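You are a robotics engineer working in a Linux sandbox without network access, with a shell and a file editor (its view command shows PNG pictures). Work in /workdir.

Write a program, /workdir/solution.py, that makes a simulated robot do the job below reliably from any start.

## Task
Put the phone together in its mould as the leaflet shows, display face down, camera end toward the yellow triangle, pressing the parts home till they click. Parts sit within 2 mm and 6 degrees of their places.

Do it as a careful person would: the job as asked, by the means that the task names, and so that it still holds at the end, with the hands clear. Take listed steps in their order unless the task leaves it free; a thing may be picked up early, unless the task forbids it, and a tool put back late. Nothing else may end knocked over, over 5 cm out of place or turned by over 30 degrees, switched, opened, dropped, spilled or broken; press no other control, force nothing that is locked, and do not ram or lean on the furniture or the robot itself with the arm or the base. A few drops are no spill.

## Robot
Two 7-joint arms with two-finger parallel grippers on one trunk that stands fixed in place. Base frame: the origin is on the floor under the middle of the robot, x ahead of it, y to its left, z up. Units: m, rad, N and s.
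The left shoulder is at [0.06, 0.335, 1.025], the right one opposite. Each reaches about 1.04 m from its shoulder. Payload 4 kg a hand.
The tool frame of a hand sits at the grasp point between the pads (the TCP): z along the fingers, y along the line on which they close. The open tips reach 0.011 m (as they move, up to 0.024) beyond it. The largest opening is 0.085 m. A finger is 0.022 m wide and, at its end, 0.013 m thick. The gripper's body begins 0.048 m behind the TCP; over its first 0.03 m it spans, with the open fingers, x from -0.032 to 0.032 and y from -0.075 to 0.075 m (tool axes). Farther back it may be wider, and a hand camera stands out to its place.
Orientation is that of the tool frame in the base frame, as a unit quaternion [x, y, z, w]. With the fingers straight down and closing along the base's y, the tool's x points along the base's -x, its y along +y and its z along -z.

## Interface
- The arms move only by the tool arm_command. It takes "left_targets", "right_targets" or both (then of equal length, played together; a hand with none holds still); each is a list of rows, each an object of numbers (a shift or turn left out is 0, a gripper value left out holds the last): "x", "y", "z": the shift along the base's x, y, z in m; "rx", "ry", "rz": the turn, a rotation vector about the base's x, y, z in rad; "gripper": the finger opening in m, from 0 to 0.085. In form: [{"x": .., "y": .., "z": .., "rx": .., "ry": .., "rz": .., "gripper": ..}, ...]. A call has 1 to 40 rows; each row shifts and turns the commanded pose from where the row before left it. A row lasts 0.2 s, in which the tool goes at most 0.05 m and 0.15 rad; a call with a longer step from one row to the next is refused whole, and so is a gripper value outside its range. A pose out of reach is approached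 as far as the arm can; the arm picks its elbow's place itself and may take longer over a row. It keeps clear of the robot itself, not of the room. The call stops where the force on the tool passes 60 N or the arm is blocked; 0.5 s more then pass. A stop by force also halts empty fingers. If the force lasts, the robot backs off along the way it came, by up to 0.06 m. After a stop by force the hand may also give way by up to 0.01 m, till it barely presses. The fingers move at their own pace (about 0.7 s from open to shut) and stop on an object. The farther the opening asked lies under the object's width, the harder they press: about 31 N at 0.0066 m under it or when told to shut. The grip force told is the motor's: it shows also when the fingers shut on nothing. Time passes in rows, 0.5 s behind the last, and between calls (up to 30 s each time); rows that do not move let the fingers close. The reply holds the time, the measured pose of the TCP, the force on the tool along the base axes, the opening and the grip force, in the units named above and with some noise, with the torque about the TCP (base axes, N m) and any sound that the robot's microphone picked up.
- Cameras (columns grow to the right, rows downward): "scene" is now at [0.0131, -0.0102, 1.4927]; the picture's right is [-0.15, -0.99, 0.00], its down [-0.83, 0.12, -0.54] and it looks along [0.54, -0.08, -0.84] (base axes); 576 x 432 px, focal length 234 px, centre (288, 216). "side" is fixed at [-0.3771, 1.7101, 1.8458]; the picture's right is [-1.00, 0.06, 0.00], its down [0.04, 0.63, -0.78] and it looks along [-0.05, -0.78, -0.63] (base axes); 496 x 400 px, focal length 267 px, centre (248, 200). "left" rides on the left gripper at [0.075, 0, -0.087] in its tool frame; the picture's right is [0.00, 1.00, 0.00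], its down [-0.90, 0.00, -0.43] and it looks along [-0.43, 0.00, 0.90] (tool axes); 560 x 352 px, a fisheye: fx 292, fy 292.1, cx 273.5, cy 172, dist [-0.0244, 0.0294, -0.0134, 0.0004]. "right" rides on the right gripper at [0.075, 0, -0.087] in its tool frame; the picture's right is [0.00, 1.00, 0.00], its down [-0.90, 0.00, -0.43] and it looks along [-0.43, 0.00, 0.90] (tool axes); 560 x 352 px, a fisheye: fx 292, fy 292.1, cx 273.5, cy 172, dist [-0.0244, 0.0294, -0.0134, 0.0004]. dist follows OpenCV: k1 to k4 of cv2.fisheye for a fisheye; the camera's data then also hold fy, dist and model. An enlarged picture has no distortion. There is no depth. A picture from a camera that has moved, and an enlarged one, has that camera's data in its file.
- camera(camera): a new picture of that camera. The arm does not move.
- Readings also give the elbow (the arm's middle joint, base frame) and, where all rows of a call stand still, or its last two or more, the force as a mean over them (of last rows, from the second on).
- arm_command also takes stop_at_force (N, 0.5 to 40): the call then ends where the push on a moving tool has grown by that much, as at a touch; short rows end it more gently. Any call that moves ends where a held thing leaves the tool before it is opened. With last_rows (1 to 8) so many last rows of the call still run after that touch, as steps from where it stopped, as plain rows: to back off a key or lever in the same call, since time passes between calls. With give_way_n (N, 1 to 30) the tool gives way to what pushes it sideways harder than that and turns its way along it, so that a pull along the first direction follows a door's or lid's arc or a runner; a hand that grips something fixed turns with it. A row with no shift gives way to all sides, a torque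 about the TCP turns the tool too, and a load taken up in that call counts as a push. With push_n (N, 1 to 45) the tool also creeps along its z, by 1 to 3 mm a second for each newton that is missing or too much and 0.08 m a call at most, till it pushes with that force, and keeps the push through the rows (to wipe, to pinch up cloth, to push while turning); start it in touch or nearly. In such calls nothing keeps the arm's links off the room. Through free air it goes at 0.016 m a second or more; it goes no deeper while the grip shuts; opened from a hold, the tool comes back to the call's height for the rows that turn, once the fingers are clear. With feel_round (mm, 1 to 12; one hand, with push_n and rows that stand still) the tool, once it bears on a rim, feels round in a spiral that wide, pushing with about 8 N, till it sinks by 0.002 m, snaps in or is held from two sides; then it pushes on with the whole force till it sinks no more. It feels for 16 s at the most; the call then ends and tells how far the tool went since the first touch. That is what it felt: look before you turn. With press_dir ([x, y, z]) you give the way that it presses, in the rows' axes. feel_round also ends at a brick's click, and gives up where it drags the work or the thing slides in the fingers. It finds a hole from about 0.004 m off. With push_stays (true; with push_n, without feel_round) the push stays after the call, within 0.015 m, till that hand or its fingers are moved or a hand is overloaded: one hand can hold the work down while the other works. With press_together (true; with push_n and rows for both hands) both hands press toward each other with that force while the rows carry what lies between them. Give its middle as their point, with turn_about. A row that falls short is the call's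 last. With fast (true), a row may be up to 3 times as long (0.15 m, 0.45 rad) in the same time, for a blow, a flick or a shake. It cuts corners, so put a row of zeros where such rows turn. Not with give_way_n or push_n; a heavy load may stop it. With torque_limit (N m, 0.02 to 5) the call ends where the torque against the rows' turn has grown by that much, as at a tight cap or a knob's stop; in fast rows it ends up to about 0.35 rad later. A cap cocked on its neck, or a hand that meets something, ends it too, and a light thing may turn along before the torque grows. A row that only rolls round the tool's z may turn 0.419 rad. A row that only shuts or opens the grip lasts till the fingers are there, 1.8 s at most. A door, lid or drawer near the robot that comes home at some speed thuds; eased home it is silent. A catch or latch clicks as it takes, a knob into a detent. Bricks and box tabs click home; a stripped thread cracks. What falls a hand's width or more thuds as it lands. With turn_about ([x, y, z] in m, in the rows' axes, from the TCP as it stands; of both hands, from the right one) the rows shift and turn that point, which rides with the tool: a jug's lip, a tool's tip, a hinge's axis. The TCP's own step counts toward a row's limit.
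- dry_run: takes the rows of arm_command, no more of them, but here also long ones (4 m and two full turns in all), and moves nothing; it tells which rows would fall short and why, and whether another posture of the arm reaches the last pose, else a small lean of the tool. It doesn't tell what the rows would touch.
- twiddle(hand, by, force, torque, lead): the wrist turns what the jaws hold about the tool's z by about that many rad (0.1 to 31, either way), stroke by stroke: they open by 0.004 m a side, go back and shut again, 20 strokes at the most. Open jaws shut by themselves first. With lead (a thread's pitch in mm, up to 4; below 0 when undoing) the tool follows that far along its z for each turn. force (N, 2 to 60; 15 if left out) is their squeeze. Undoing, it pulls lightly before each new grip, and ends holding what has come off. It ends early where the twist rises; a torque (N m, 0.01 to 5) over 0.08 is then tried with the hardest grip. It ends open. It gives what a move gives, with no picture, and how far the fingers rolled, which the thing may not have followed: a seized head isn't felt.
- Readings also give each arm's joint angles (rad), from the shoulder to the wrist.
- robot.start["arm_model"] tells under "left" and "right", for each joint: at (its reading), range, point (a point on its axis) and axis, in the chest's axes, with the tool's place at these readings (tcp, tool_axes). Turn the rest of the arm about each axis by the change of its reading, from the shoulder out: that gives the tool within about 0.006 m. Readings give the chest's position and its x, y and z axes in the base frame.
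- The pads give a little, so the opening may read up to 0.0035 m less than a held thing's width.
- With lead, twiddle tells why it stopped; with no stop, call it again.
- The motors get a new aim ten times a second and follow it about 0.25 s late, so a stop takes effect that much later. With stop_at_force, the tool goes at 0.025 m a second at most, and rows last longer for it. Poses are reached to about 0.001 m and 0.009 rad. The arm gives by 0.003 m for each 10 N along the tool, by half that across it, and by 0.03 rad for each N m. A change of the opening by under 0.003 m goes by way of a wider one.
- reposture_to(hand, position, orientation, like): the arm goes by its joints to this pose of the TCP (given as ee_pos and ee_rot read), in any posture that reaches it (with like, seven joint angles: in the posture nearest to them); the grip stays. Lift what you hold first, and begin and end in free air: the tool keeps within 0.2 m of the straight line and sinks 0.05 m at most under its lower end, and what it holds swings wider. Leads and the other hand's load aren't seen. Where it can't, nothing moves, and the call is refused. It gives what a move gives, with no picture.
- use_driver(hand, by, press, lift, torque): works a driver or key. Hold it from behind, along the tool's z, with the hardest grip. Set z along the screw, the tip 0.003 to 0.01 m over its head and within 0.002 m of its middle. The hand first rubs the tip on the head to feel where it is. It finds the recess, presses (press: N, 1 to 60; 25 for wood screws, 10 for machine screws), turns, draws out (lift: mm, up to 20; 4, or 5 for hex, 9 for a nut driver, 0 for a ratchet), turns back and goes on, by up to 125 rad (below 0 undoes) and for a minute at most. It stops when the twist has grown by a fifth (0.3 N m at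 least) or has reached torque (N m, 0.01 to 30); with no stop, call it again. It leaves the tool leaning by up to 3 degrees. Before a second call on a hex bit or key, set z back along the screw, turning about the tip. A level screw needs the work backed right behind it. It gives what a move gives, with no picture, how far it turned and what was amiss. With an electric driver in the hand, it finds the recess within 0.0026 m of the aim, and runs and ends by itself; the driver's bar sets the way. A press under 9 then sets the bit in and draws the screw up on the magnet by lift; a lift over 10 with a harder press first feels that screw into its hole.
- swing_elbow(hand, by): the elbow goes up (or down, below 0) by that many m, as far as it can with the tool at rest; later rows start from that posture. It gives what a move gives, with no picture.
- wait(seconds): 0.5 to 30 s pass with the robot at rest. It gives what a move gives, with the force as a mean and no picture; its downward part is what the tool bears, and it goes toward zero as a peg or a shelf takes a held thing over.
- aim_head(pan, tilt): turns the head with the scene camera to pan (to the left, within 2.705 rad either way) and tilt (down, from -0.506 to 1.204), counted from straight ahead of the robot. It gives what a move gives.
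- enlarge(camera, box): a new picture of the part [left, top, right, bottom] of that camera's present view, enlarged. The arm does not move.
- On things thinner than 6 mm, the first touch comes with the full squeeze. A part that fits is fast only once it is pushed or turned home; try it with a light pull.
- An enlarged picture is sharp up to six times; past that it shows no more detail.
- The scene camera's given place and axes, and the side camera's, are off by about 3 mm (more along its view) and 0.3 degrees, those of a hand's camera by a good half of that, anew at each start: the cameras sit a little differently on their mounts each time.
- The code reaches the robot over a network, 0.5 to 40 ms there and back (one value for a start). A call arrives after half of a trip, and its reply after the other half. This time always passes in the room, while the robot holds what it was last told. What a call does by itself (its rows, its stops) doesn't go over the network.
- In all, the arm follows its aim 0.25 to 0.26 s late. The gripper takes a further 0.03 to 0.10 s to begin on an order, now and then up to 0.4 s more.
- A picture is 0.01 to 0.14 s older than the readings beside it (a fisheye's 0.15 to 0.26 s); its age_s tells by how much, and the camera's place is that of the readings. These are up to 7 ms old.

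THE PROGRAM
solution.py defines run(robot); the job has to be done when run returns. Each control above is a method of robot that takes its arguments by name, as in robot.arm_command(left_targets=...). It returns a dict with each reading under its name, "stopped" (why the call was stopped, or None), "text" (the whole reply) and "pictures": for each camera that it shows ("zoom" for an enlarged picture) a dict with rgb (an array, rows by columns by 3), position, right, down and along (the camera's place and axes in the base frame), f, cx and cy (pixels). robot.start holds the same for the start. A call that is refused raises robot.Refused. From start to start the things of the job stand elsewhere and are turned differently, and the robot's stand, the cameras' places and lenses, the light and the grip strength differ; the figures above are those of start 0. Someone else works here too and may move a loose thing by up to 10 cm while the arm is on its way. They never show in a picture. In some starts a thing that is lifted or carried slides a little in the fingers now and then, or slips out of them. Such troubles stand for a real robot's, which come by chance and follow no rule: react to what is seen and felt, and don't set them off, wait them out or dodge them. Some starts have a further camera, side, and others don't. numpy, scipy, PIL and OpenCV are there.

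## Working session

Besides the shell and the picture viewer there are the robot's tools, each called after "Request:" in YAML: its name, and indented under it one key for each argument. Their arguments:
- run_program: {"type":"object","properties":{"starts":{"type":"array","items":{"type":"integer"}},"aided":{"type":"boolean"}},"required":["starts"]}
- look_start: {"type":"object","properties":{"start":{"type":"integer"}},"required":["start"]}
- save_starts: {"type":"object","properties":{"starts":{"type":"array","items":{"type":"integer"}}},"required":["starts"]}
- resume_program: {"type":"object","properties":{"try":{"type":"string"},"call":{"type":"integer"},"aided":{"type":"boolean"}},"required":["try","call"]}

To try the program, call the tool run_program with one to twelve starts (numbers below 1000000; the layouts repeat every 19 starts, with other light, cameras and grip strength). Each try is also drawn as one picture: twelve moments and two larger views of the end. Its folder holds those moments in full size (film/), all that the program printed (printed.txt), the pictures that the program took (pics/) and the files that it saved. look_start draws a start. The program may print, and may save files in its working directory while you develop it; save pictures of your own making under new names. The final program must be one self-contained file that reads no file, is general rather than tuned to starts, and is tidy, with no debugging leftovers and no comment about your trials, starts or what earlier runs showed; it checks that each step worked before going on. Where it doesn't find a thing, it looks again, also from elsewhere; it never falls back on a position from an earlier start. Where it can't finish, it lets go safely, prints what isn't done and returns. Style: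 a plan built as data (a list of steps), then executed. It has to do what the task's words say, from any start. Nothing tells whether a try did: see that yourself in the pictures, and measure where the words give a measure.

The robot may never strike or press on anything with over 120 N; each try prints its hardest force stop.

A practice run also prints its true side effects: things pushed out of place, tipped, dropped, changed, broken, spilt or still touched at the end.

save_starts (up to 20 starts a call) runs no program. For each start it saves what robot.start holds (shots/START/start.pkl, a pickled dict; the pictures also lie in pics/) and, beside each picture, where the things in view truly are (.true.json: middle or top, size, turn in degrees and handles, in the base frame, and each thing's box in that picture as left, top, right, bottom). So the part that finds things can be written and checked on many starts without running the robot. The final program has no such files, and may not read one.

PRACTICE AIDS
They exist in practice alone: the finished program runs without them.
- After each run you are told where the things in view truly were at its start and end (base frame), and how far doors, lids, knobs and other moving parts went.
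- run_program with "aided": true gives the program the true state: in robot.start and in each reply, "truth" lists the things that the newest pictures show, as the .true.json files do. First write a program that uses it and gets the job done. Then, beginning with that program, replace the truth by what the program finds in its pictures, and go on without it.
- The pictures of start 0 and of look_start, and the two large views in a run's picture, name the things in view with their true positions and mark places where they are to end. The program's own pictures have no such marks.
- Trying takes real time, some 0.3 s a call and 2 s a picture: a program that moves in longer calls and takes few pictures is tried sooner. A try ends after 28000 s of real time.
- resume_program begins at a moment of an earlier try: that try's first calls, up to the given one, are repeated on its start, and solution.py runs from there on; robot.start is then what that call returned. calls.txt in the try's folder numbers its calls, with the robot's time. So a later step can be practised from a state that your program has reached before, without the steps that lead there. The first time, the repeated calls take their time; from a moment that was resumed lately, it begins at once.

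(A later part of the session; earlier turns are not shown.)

```bash
cd /workdir && wc -l src/*.py && cat build.sh
```

```text
  232 src/a_models.py
  296 src/b_vision.py
  245 src/c_arm.py
  904 src/d_job.py
  144 src/dev.py
 1821 total
#!/bin/bash
# build.sh final | build.sh dev [first last resume_dir]
cd /workdir
cat src/a_models.py src/b_vision.py src/c_arm.py src/d_job.py > solution.py
if [ "$1" = dev ]; then
  printf '\nFIRST, LAST, RESUME = %s, %s, "%s"\n' "${2:-0}" "${3:-99}" "${4:+/workdir/runs/$4}" >> solution.py
  cat src/dev.py >> solution.py
fi
python3 -c "import ast;ast.parse(open('solution.py').read())" && wc -l solution.py
```

```bash
cd /workdir && cat src/d_job.py
```

```text
# ------------------------------------------------------------------ the plan

# A grip or a press names a place on the part (x, y) and whether the fingers close along its x or its y.
# A grip adds the height of the fingertips over the part's underside, the width between the pads and
# how much wider they come down; one that leans holds the part by the pads' lowest corners.
Grip = namedtuple("Grip", "along x y tip width lean gap", defaults=[0, 5])
Press = namedtuple("Press", "along x y lean", defaults=[0])
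Way = namedtuple("Way", "worth bite grip tool opening")
Shove = namedtuple("Shove", "worth start shift grazing goal")
Guess = namedtuple("Guess", "score step hand view pose ground")


class Step(namedtuple("Step", "part host seat symmetry grip catch force press roll spin", defaults=[0, 0])):
    """One part of the leaflet, which goes onto its host at a seat given in the mould's frame.

    Symmetry counts the turns at which it looks the same, 0 if it is round. One that clicks rests on its catch,
    that much over its seat, till it is pressed with the force. Roll and spin tell how a part that has fallen lies.
    """

    @property
    def shape(self):
        turn = rigid(turn=(self.roll, 0, 0)) @ pose(yaw=self.spin)
        return tumbled(SHAPES[self.part], turn) if self.roll else SHAPES[self.part]

    def tumbles(self):
        """A small part on its back and on those sides that can bear it, each with the grip that turns it over."""
        if bounds(self.shape)[-1, :2].min() > 15:
            return
        for roll, quarter in [(np.pi, 0)] + [(np.pi / 2, k) for k in range(4 // (self.symmetry or 4))]:
            lying = self._replace(roll=roll, spin=quarter * np.pi / 2, symmetry=self.symmetry if roll == np.pi else 1)
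            half_width, half_length, height = bounds(lying.shape)[-1]
            if half_length > 0.108 * height:
                yield lying._replace(grip=Grip("x", 0, 0, max(height / 2 - 6, 0), 2 * half_width, LEAN))


PLAN = [
    Step("display", "mould", seat=(0, 0, 0), symmetry=1,
         grip=Grip("x", 0, 0, -2, 60), catch=0, force=6, press=Press("x", 0, 0)),
    Step("middle frame", "display", seat=(0, 0, 2.5), symmetry=1,
         grip=Grip("x", 0, 0, -2, 60), catch=1.2, force=14, press=Press("x", 0, -7)),
    Step("selfie camera", "middle frame", seat=(14.5, 56, 3.5), symmetry=4,
         grip=Grip("x", 0, 0, 0.2, 10), catch=0, force=7, press=Press("x", 0, 0)),
    Step("earpiece", "middle frame", seat=(0, 56, 3.5), symmetry=2,
         grip=Grip("y", -3, 0, 0.6, 10), catch=0, force=7, press=Press("y", -3, 0)),
    Step("main board", "middle frame", seat=(0, 36.75, 3.5), symmetry=1,
         grip=Grip("x", 0, -1, -2.4, 54), catch=1.2, force=9, press=Press("y", 2, 0)),
    Step("wide camera", "main board", seat=(-4.9, 38.9, 4.8), symmetry=4,
         grip=Grip("x", 0, 0, -0.3, 9.8), catch=1.2, force=7, press=Press("y", 0, 0)),
    Step("main camera", "main board", seat=(-18.8, 38.9, 4.6), symmetry=4,
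         grip=Grip("y", -3.2, 0, 0.2, 12.8), catch=1.2, force=7, press=Press("y", -3, 0)),
    Step("board cover", "main board", seat=(15.1, 40.2, 5.8), symmetry=1,
         grip=Grip("y", 0.5, 0, -1.2, 16.4), catch=1.2, force=7, press=Press("y", 0.5, 0)),
    Step("vibration motor", "middle frame", seat=(22.3, -44, 3.5), symmetry=0,
         grip=Grip("x", 0, 0, 0.4, 9.2), catch=0, force=7, press=Press("x", 0, 0)),
    Step("charging board", "middle frame", seat=(7.2, -50.1, 3.9), symmetry=1,
         grip=Grip("x", 0, -10.5, 0.6, 8.8), catch=1.2, force=9, press=Press("x", 0, -5)),
    Step("loudspeaker", "middle frame", seat=(-12.2, -50.1, 3.9), symmetry=1,
         grip=Grip("y", 0, 0, 1, 21.4), catch=1.2, force=9, press=Press("y", 0, 0)),
    Step("port cover", "charging board", seat=(7.2, -54.4, 4.8), symmetry=2,
         grip=Grip("y", 1.5, 0, 0.5, 13), catch=1.2, force=9, press=Press("x", 0, 0)),
    Step("battery", "middle frame", seat=(0, -7.4, 3.9), symmetry=1,
         grip=Grip("x", 0, 0, 0.8, 44), catch=1.2, force=10, press=Press("x", -5, 0)),
    Step("link cable", "middle frame", seat=(9.85, -7.5, 5.8), symmetry=1,
         grip=Grip("x", 0, 0, -0.8, 11), catch=1.2, force=9, press=Press("x", 0, 0)),
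    Step("back", "middle frame", seat=(0, 0, 3.5), symmetry=1,
         grip=Grip("x", 0, 0, 2, 60), catch=1.2, force=25, press=Press("x", 0, 0)),
    Step("lens cover", "back", seat=(-12.35, 38.9, 10.4), symmetry=1,
         grip=Grip("y", 0, 0, -1.2, 18), catch=1.2, force=9, press=Press("y", 0, 0)),
]
SPARE_GRIPS = {"charging board": [Grip("y", x, -7.8, 0.6, 7.1, gap=2) for x in (-8, -4, 0, 4, 8)]}
SEATS = {"mould": (0, 0, 0), **{step.part: step.seat for step in PLAN}}

BENCH = 758      # rough height of the mould's bed, to aim the first looks
STAND = -5       # the parts' stands, over the bed
MAT_TOP = -13
TABLE = slab(2000, 2000, -18, WOOD)
LEVELS = (STAND, MAT_TOP, height_of(TABLE))
BRINK = -115     # no part is pushed farther toward the table's edge
GROUNDS = (MAT, WOOD, METAL, FLOOR, TEAL)
TRIES = 12       # for each part
ROUNDS = 5       # of pressing and centring in each try
CLEAR = 24       # the fingertips cross the bench this high over the bed
SQUEEZE = 4      # the fingers are sent this far inside a part's width
BITE = 1.95      # the pads ride over an edge that reaches less far up them
LEAN = 0.72      # of a grip with the pads' corners
GIVE = 0.02      # how far the pads sink into what they touch, for each newton

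# The looks at the mould: quarter turns round it, lean from the vertical, aim along its y, and distance.
MOULD_LOOKS = ((0, 0.45, 0, 215), (0, 0.8, 10, 215), (0, 0.55, 50, 150), (1, 0.55, 50, 150),
               (1, 0.75, -30, 215), (1, 0.3, 0, 260), (1.6, 0.55, 0, 180))


# ------------------------------------------------------------------ the work


def better(plain, other, margin):
    """The plainer of two fits, unless the other is clearly better."""
    return other if other.support > plain.support + margin else plain


def locate(view, shape, guess, span, turn, ground=MAT):
    """Find a level shape near a guess in one view. Gives how well its colours match, and the fit of its edges."""
    score, frame = candidates(view, shape, guess[:3, 3], span, yaw_range(shape, yaw_of(guess), turn), ground)[0]
    frame = sweep([view], shape, frame, (1.6, 1.6, 0, 0, 0, 1.4))
    return score, refine([view], shape, frame, (2, 2, 0, 0, 0, 2))


def merit(located):
    score, fit = located[:2]
    return score + fit.support


def likeliest(lyings, overviews, span, yaw, turn, grounds, count):
    """The places in the overviews that look most like a part that lies in one of these ways."""
    found = [Guess(score, lying, hand, view, frame, ground)
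             for lying, (hand, point, view), ground in itertools.product(lyings, overviews, grounds)
             for yaws in [yaw_range(lying.shape, yaw, min(turn, np.pi / (lying.symmetry or 100)))]
             for score, frame in candidates(view, lying.shape, point, span, yaws, ground, count)]
    places = []
    for guess in sorted(found, key=lambda guess: -guess.score):
        if guess.score > 0.3 and all(np.linalg.norm((guess.pose - other.pose)[:2, 3]) > 12 for other in places):
            places.append(guess)
    return places[:count]


def check_identity(step, view, frame, ground):
    """Make sure that a view shows no other part better, nor this part lying another way."""
    own_merit = merit(locate(view, step.shape, frame, 4, 0.1, ground))
    own, = (other for other in PLAN if other.part == step.part)
    favour = 0.05 if own.shape[0].colour == MIRROR else 0.2     # for lying face up
    rivals = [(other, favour * (bool(other.roll) - bool(step.roll))) for other in (own, *own.tumbles())
              if (other.roll, other.spin) != (step.roll, step.spin)]
    if own_merit < 1.4 or step.roll:
        rivals += [(other, 0.3 * (not step.roll)) for other in PLAN
                   if other is not own and 0.6 < radius_of(other.shape) / radius_of(step.shape) < 1.7]
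    for other, margin in rivals:
        if merit(locate(view, other.shape, frame, 6, np.pi, ground)) > max(own_merit + margin, 1.35):
            raise Trouble(f"what was seen is the {other.part}" + " fallen over" * bool(other.roll))


def triangulate(views, frames, shape):
    """Lift or lower the poses that two views found on one level till they meet. Gives the pose and the gap left."""
    tops = [carry(frame, (0, 0, height_of(shape) / 2)) for frame in frames]
    slopes = [(top - view.camera[:3, 3]) / (top - view.camera[:3, 3])[2] for top, view in zip(tops, views)]
    apart = slopes[0] - slopes[1]
    lift = (tops[1] - tops[0])[:2] @ apart[:2] / (apart @ apart)
    return pose(*slopes[1] * lift) @ frames[1], np.linalg.norm((tops[1] - tops[0] - lift * apart)[:2])


def headroom(things, tool, width, opening):
    """How far a tool has to rise for its fingers, at any gap from width to opening, to clear these things."""
    side = PAD_WIDTH / 2 + 0.3
    profile = ([(-side, up) for up in (36, 22, 12, 5)] + [(x, 0) for x in np.linspace(-side, side, 5)]
               + [(side, up) for up in (5, 12, 22, 36)])
    faces = [carry(tool, [(x, sign * y, tip_reach(width) - back - up)
                          for x, up in strip for y in (width / 2 - 0.4, opening / 2 + depth)])
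             for sign in (-1, 1) for depth, back in ((PAD_DEPTH, 0), (BODY_DEPTH, BODY_BACK))
             for strip in zip(profile, profile[1:])]
    return max(highest(things, face) + 0.5 - face[:, 2].min() for face in faces)


def bite_of(flanks, tool, grip):
    """How far up the pads a part reaches, on the side where it reaches less."""
    x, y, z = carry(inverse(tool), flanks).T
    between = abs(x) < PAD_WIDTH / 2 - (0.1 if grip.lean else 2)
    return min(np.max(tip_reach(grip.width) - z, where=between & (abs(y - sign * grip.width / 2) < 1.6), initial=0)
               for sign in (-1, 1))


def other_grips(flanks):
    """Grips all along the sides of a part, given by points on its edges."""
    for along, across, lengthwise in (("x", 0, 1), ("y", 1, 0)):
        first, last = flanks[:, lengthwise].min() - 5, flanks[:, lengthwise].max() + 5
        for offset in np.linspace(first, last, 1 + 2 * int((last - first) / 6)):
            between = flanks[np.abs(flanks[:, lengthwise] - offset) < 9]
            low, high = between[:, across].min(), between[:, across].max()
            place = np.roll(((low + high) / 2, offset), across)
            for lean in (0, LEAN, -LEAN) if first + 7 < offset < last - 7 else (0,):
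                if high - low < 78:
                    yield Grip(along, *place, between[:, 2].min() - 2, high - low, lean)


def likeness(tool, other):
    """How much a grip that failed speaks against another: a little if it leans alike, more if it is the same."""
    same = np.abs(tool - other)[:3, :3].max() < 0.3 and np.linalg.norm((tool - other)[:2, 3]) < 7
    return 0.3 * (tool[:3, 2] @ other[:3, 2] > 0.95) + 0.5 * same


def patch(half_x, half_y):
    """Points spread over a level rectangle round the origin."""
    return at_height(list(itertools.product(*(np.linspace(-half, half, 3 + int(half)) for half in (half_x, half_y)))), 0)


class Relief:
    """The heights of the things on the bench, and how a part moves over them."""

    def __init__(self, things):
        self.heights = np.zeros((1001, 1001), np.float32)
        for thing in sorted(things, key=lambda p: p.high):
            fill(self.heights, thing.outline + 500, float(thing.high))

    def under(self, points):
        columns, rows = np.clip(np.round(points[:, :2]).astype(int) + 500, 0, 1000).T
        return self.heights[rows, columns]

    def under_fingers(self, frame):
        """How low the shut fingertips can go at a place."""
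        return max(self.under(carry(frame, patch(depth + 0.5, PAD_WIDTH / 2 + 1))).max() - back
                   for depth, back in ((PAD_DEPTH, 0), (BODY_DEPTH, BODY_BACK)))

    def pushed(self, shape, lies, heading):
        """Where a part rests after each 4 mm for which a flat face pushes and squares it, till it meets something."""
        underside = patch(*bounds(shape, -np.clip(radius_of(shape) / 22, 0.5, 3))[-1, :2])
        stride, swing = carry(pose(yaw=heading), (4, 0, 0)), 3 / radius_of(shape)
        step_up, touching = 2.5, len(underside)
        while lies[1, 3] > BRINK:
            points = carry(lies, underside)
            ground = self.under(points)
            met = ground - points[:, 2] > step_up
            if met.sum() > touching or met.mean() > 0.2:
                return
            levers = at_height(points[~met, :2] - lies[:2, 3], 1)
            dx, dy, z = linprog((0, 0, 1), -levers, -ground[~met], bounds=((-1, 1), (-1, 1), (None, None))).x
            tilt = rigid((*lies[:2, 3], z), np.arctan((dy, -dx, 0)))
            yield tilt @ pose(yaw=yaw_of(lies))
            step_up, touching = 1.2 + max(stride @ (dx, dy, 0), 0), met.sum()
            turn = np.clip(wrap(heading - yaw_of(lies), np.pi / 2), -swing, swing)
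            lies = pose(*stride) @ tilt @ pose(yaw=yaw_of(lies) + turn)


def route(start, goal, stops, toll):
    """The stops on the cheapest way between two points, where toll(points) is the price of a millimetre there."""
    nodes = np.vstack([start, goal, *stops])
    legs = nodes[None] - nodes[:, None]
    price = sum(toll(nodes[:, None] + share * legs) for share in np.linspace(0.02, 0.98, 25)) / 25
    before = shortest_path(price * np.linalg.norm(legs, axis=-1) + 20, indices=0, return_predecessors=True)[1]
    way = [before[1]]
    while way[0]:
        way.insert(0, before[way[0]])
    return nodes[way[1:]]


class Work:
    """What is known of the bench, and the things that the hands do on it."""

    def __init__(self, robot):
        self.robot = robot
        self.hands = [Hand(robot, "left"), Hand(robot, "right")]
        self.hand = self.hands[0]
        self.moulds, self.grains = {}, {}        # for each hand: the mould's pose, and the way that the kit points
        self.homes, self.mats = {}, []           # where the parts wait, in the mould's frame
        self.built = ["mould"]
        self.play = {"mould": np.eye(4)}         # how far each part that is in lies off its place
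        self.last_seen = self.lying = None       # where the present part is, and on which side
        self.taken = self.held = None            # the step with the grip in use, and the part's pose in the hand
        self.failed = []                         # the tool's poses at grips that did not hold

    @property
    def mould(self):
        return self.moulds[self.hand.name]

    @property
    def level(self):
        return self.mould[2, 3] + CLEAR

    def use(self, hand):
        if hand is not self.hand:
            self.hand.park()
            self.hand = hand

    def scene(self, origin=(0, 0, 0), without=None):
        """The mould with what is built so far, counted from a place in it."""
        return [p for name in self.built if name != without
< truncated lines 274-617 >
...       before = hand.tool
            hand.grip(grip.width - SQUEEZE)
            if abs(hand.tool[2, 3] - before[2, 3]) < 0.45 or hand.push > 2.5 or attempt == 2:
                break
            hand.grip(way.opening)
        askew = turn_of(inverse(target) @ hand.tool)[2]
        held = inverse(hand.tool) @ frame @ pose(grip.x, grip.y, 0, -askew) @ pose(-grip.x, -grip.y)
        if abs(hand.opening - grip.width) > 1.4 + 1.6 * abs(grip.lean) + 0.3 * grip.width * tilt_of(frame) ** 2:
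            hand.grip(hand.opening + 5)
            raise Trouble("the fingers did not close on it")
        held[1, 3] -= carry(held, (grip.x, grip.y, 0))[1]
        self.taken, self.held = step, held
        lowest = min(hand.tips[2], *carry(frame, bounds(step.shape))[:, 2])
        hand.move(raised(hand.tool, 4), stride=2)
        hand.move(raised(hand.tool, self.level - lowest - 4), stride=8)
        self.in_hand(step)
        self.failed.pop()

    def transport(self, step, target):
        """Bring the held part to a pose of the tool, going round the parts that wait rather than over them."""
        hand, shape = self.hand, step.shape
        start, goal = ((inverse(self.mould) @ tool @ self.held)[:2, 3] for tool in (hand.tool, target))
        above = raised(target, max(self.level - carry(target, (0, 0, tip_reach(step.grip.width)))[2], 0))
        near = [(inverse(home), bounds(SHAPES[name])[-1, :2] + bounds(shape, 9)[-1, :2])
                for name, home in self.waiting(step).items() if home[0, 3] * hand.side < 0]

        def at(point):
            return pose(*self.mould[:3, :2] @ (point - goal)) @ above

        def toll(points):
            return 1 + 8 * sum((np.abs(points @ to[:2, :2].T + to[:2, 3]) < size).all(-1) for to, size in near)

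        corners = np.array([start, goal] + [home[:2, 3] for home in self.homes.values() if home[0, 3] * hand.side < 0])
        grid = itertools.product(*(np.arange(low, high, 12) for low, high in zip(corners.min(0), corners.max(0))))
        for point in route(start, goal, [point for point in grid if hand.reaches(at(point))], toll):
            hand.move(at(point), stride=25)
        hand.travel(target, self.level, stride=25)

    def put_back(self, step):
        """Set the held part on its stand, or on the mat if it has fallen over."""
        hand, home = self.hand, self.home_of(step)
        self.transport(step, raised(home, 18) @ inverse(self.unrolled(step)))
        self.in_hand(step)
        target = raised(home, 0.8) @ inverse(self.unrolled(step))
        hand.feel(raised(target, 1.5), 3, 2.5)
        hand.settle(target, 0.5, 0.02)
        hand.grip(hand.opening + 3)
        self.last_seen, self.held = home, None
        hand.move(raised(hand.tool, 9), stride=3)

    def turn_over(self, step):
        """Swing the hand till the held part shows its face, or tips onto it, and let it go over the mat."""
        hand, spot = self.hand, self.home_of(step)
        lean = min(step.roll - LEAN, 1.22)
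        above = upright(spot @ pose(0, 10, 60, np.pi), step.grip.width)
        target = upright(spot @ pose(0, 10, 0, np.pi) @ rigid(turn=(-lean, 0, 0)), step.grip.width)
        undersides = [carry(target, [(-49, 0, -76), (-PAD_WIDTH / 2, 0, tip_reach(step.grip.width))])[:, 2] - (15, 0),
                      carry(target @ self.held, bounds(step.shape))[:, 2]]
        target = raised(target, spot[2, 3] + 3 - np.concatenate(undersides).min())
        hand.travel(above, self.level + 25, stride=25)
        hand.move(raised(target, 25), stride=25)
        hand.feel(target, 4, 3)
        hand.grip(hand.opening + 6)
        self.last_seen, self.held = spot, None
        hand.move(raised(hand.tool, 35), stride=8)
        hand.move(above)
        hand.unwind()

    def put_down(self, step):
        """Set the held part on whatever is below it."""
        self.hand.feel(raised(self.hand.tool, -45), 3, 2.5)
        self.hand.grip(max(self.hand.opening, step.grip.width) + 4)

    def let_go(self):
        """After trouble: set a part that is still held down, and lift the hand clear."""
        hand = self.hand
        for set_down in (self.put_back, self.put_down):
            hand.rest()
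            if self.held is not None:
                self.last_seen = hand.tool @ self.held
                if hand.holds:
                    with suppress(Trouble):
                        set_down(self.taken)
        self.held = None
        hand.move(raised(hand.tool, max(self.level - hand.tips[2], 5)), stride=8)

    def in_hand(self, step, around=()):
        """Measure how the held part sits between the fingers. Gives the view."""
        hand, shape = self.hand, step.shape
        view = hand.look(carry(hand.tool @ self.held, bounds(shape, 16)))
        axes, frame = [0, 1, 2, 3, 4, 5] if step.grip.along == "x" else [1, 0, 2, 4, 3, 5], view.tool @ self.held
        slack = np.take((0.4, 0.4, 0.03, 0.03, 0.3, 0.002 * radius_of(shape)), axes)
        fit = refine([view], shape, frame, slack, around)
        slid = sweep([view], shape, frame, np.take((0.4, 8, 0, 0, 0.7, 0), axes), around)
        if not np.allclose(slid, frame):
            fit = better(fit, refine([view], shape, slid, slack, around), 0.1)
        if fit.support > 0.45:
            self.held = inverse(view.tool) @ fit.pose
        elif not hand.holds:
            raise Trouble("it is not between the fingers")
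        return view

    def register(self, step, view, frame):
        """Measure where a part's host lies in a view, leaving out the pixels that the part covers."""
        shape, seat, hidden = step.shape, SEATS[step.host], view.hidden.copy()
        view.hide(bounds(shape, 0.3), frame)
        around, start = self.scene(seat, step.host), self.mould @ self.play[step.host] @ pose(*seat)
        fit = refine([view], SHAPES[step.host], sweep([view], SHAPES[step.host], start, (1.2, 1.2, 0, 0, 0, 0), around),
                     (0.5, 0.5, 0, 0, 0, 0.3), around)
        view.hidden = hidden
        play = inverse(self.mould) @ fit.pose @ inverse(pose(*seat))
        if fit.support > 0.45 and np.abs(carry(play, seat) - seat).max() < 2.3:
            self.play[step.host] = play

    def unrolled(self, step):
        """The held part's pose, were it not rolled between the pads; it falls level as they open."""
        across = np.eye(3)["xy".index(step.grip.along)]
        rolled = self.held[:3, :3] @ across
        return self.held @ rigid(turn=np.cross(across, self.held[2, :3]) * -rolled[2])

    def drop_of(self, step):
        """How high over its seat a part has to be let go."""
        tool = pose(*step.seat) @ inverse(self.unrolled(step))
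        return max(headroom(self.scene(), tool, step.grip.width, step.grip.width + 2), step.catch + 0.6)

    def lay(self, step):
        """Carry the held part over its seat, line it up by sight, lower it and let go."""
        hand, height, spare, clicks = self.hand, 9, 0, self.hand.clicks
        within = 0.45 if step.host == "mould" else 0.22

        def over():
            return raised(self.seat_of(step), height) @ inverse(self.unrolled(step))

        self.transport(step, over())
        for attempt in range(5):
            view = self.in_hand(step, self.scene(np.add(step.seat, (0, 0, height))))
            self.register(step, view, view.tool @ self.held)
            if attempt and np.abs(hand.miss(over())[0][:2]).max() < within + 0.05 * attempt:
                break
            spare += 0.6 * hand.rubs
            height = self.drop_of(step) + spare
            if not attempt or hand.rubs:
                hand.move(raised(over(), 3 if hand.rubs else 2), stride=4)
            hand.settle(over(), within, max(within / radius_of(step.shape), 0.0035))
            if hand.clicks > clicks:
                break
        hand.grip(step.grip.width + 1.5)
        self.last_seen, self.held = self.seat_of(step), None
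        hand.move(raised(hand.tool, 9), stride=3)

    def examine(self, step, loose):
        """Look at a part at its seat; at a loose one, which may be tilted, also from the side. Gives its pose there."""
        hand, shape, around, views = self.hand, step.shape, self.scene(step.seat), []
        opening, turn = step.grip.width + 24, bool(step.symmetry)
        above = self.fingers_at(step.grip, height_of(shape) + 14, opening, self.seat_of(step))
        for viewpoint in (self.beside(above, self.seat_of(step), hand.side), above) if loose else (above,):
            hand.travel(viewpoint, self.mould[2, 3] + 14, opening)
            views.append(hand.look(carry(self.seat_of(step), bounds(shape, 16))))
        frame = self.seat_of(step)
        if loose:
            frame = sweep(views, shape, raised(frame, 1.4), (4, 4, 1.6, 1.4, 1.4, 1.4 * turn), around, 0.8)
        spans = (0.8, 0.8, 0.8, 0.7, 0.7, 0.7 * turn) if loose else (3, 3, 0, 0, 0, 2.1 * turn)
        frame = sweep(views, shape, frame, spans, around)
        self.register(step, views[-1], frame)
        fit = refine(views, shape, frame, (1, 1, 1, 1, 1, turn) if loose else (1, 1, 0.02, 0.1, 0.1, turn), around)
        if fit.support < 0.4:
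            raise Trouble("it does not lie at its seat")
        return inverse(self.seat_of(step)) @ fit.pose

    def centre(self, step, lies):
        """Pinch a part that has missed its seat, which squares it, and shift it over.

        One that hangs on a rib is taken a little beyond the middle, toward its low side, so that it drops in.
        """
        hand, grip, seat = self.hand, step.grip, self.seat_of(step)
        across = np.eye(3)["xy".index(grip.along)]
        along = np.array([1, 1, 0]) - across
        aim = np.append(-0.4 * np.sign(lies[2, :2]) * (np.abs(lies[2, :2]) > 0.06), 0)
        opening = grip.width + 3 + 2 * abs((lies[:3, 3] - aim) @ across) + PAD_WIDTH * abs(yaw_of(lies))
        pinch = seat @ pose(*aim * across + lies[:3, 3] * along)
        target = self.fingers_at(grip, lies[2, 3] + grip.tip, grip.width, pinch)
        target = raised(target, max(headroom(self.scene(), inverse(self.mould) @ target, grip.width, opening), 0))
        hand.travel(raised(target, 10), self.mould[2, 3] + 16, opening)
        hand.feel(raised(target, 1), 4)
        hand.settle(target, 0.25, 0.012)
        hand.grip(grip.width - SQUEEZE / 2)
        shift = seat[:3, :3] @ ((aim - lies[:3, 3]) * along)
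        if aim @ along:
            hand.drag(shift)
        elif np.linalg.norm(shift) > 0.3:
            hand.settle(pose(*shift) @ target, 0.22, 0.012)
        hand.grip(grip.width + 1.5)
        hand.move(raised(hand.tool, 9), stride=3)

    def press(self, step, force):
        """Press on a part's seat with the shut fingertips. Gives how proud the part still stands."""
        hand, spot, seat = self.hand, step.press, self.seat_of(step)
        pads = carry(pose(spot.x, spot.y, 0, np.pi / 2 * (spot.along == "y")),
                     at_height(outline(-PAD_DEPTH, PAD_DEPTH, -PAD_WIDTH / 2, PAD_WIDTH / 2), 0))
        top = max(highest(step.shape, pads), highest(self.scene(step.seat), pads))
        target = self.fingers_at(spot, top, 0, seat)
        hand.travel(raised(target, 12), seat[2, 3] + top + 12, 0)
        hand.grip(0)
        if hand.feel(raised(target, 3.2), 4, 3):
            hand.settle(raised(target, 3), 0.6, 0.02)
        hand.bear(force, 6, 1.3)
        proud = hand.tips[2] + GIVE * hand.push - seat[2, 3] - top
        hand.move(raised(hand.tool, 12), stride=3)
        return proud

    def fasten(self, step):
        """Press a part home till height, sight and sound agree that it is. Gives its play at the seat."""
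        for attempt in range(ROUNDS):
            proud = self.press(step, step.force + min(attempt, 2))
            silent = bool(step.catch) and self.hand.clicks <= self.hand.pops
            loose = proud > 0.7 or silent and (attempt < 2 or proud > 0.3)
            lies = self.examine(step, loose)
            shift, turn = np.hypot(*lies[:2, 3]), abs(yaw_of(lies))
            if not loose and shift < 1.3 and turn < 0.075:
                return pose(*lies[:2, 3], 0, yaw_of(lies))
            if not loose or shift > 0.45 or turn > 0.03 or tilt_of(lies) > 0.06:
                self.centre(step, lies)
        raise Trouble("it does not go home")

    # one step of the plan

    def at_seat(self, step, frame):
        """Whether a part lies so near its seat that pinching and pressing should bring it home."""
        lies = inverse(self.seat_of(step)) @ frame
        askew = abs(yaw_of(lies)) * radius_of(step.shape) * bool(step.symmetry)
        return np.hypot(*lies[:2, 3]) < 3 and lies[2, 3] < 3 and askew < 2

    def bring(self, step, frame):
        """Lay a part on its seat or, if it lies badly, make it lie better. Gives whether it is at its seat."""
        self.hand.clicks = self.hand.pops = 0
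        lying, way = self.lying, self.ways(self.lying, frame)[0]
        if way.worth < 0.3 and self.make_room(lying, frame, way.worth):
            return False
        self.pick(lying._replace(grip=way.grip), frame, way)
        if way.grip is not lying.grip:
            self.put_back(self.taken)
            return False
        if lying.roll:
            self.turn_over(lying)
            self.lying = step
            return False
        self.lay(step)
        return True

    def install(self, step):
        """Find a part, bring it to its seat and press it home. After any trouble, look anew where it lies."""
        self.last_seen, self.lying, self.failed, stuck = None, step, [], False
        for hand in self.hands:
            hand.clicks = hand.pops = 0
        for attempt in range(TRIES):
            frame = self.find(step)
            lies = inverse(self.mould) @ frame
            if step.part not in self.homes or not attempt and abs(lies[2, 3] - STAND) < 1 and tilt_of(lies) < 0.05:
                self.homes[step.part] = levelled(lies)
            try:
                if stuck or self.lying.roll or not self.at_seat(step, frame):
                    stuck = False
                    if not self.bring(step, frame):
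                        continue
                stuck = True
                seated = self.seat_of(step) @ self.fasten(step)
            except Trouble as trouble:
                print(f"{step.part}: {trouble}")
                self.let_go()
            else:
                self.play[step.part] = inverse(self.mould) @ seated @ inverse(pose(*step.seat))
                self.built.append(step.part)
                return
        raise Trouble(f"the {step.part} could not be put in")


def run(robot):
    work = Work(robot)
    try:
        work.prepare()
        for step in PLAN:
            work.install(step)
    except (Trouble, robot.Refused) as trouble:
        print(f"Stopped: {trouble}.")
    with suppress(Trouble):
        work.hand.park()
    missing = [step.part for step in PLAN if step.part not in work.built]
    print("Not put in: " + ", ".join(missing) if missing else "The phone is put together.")
```

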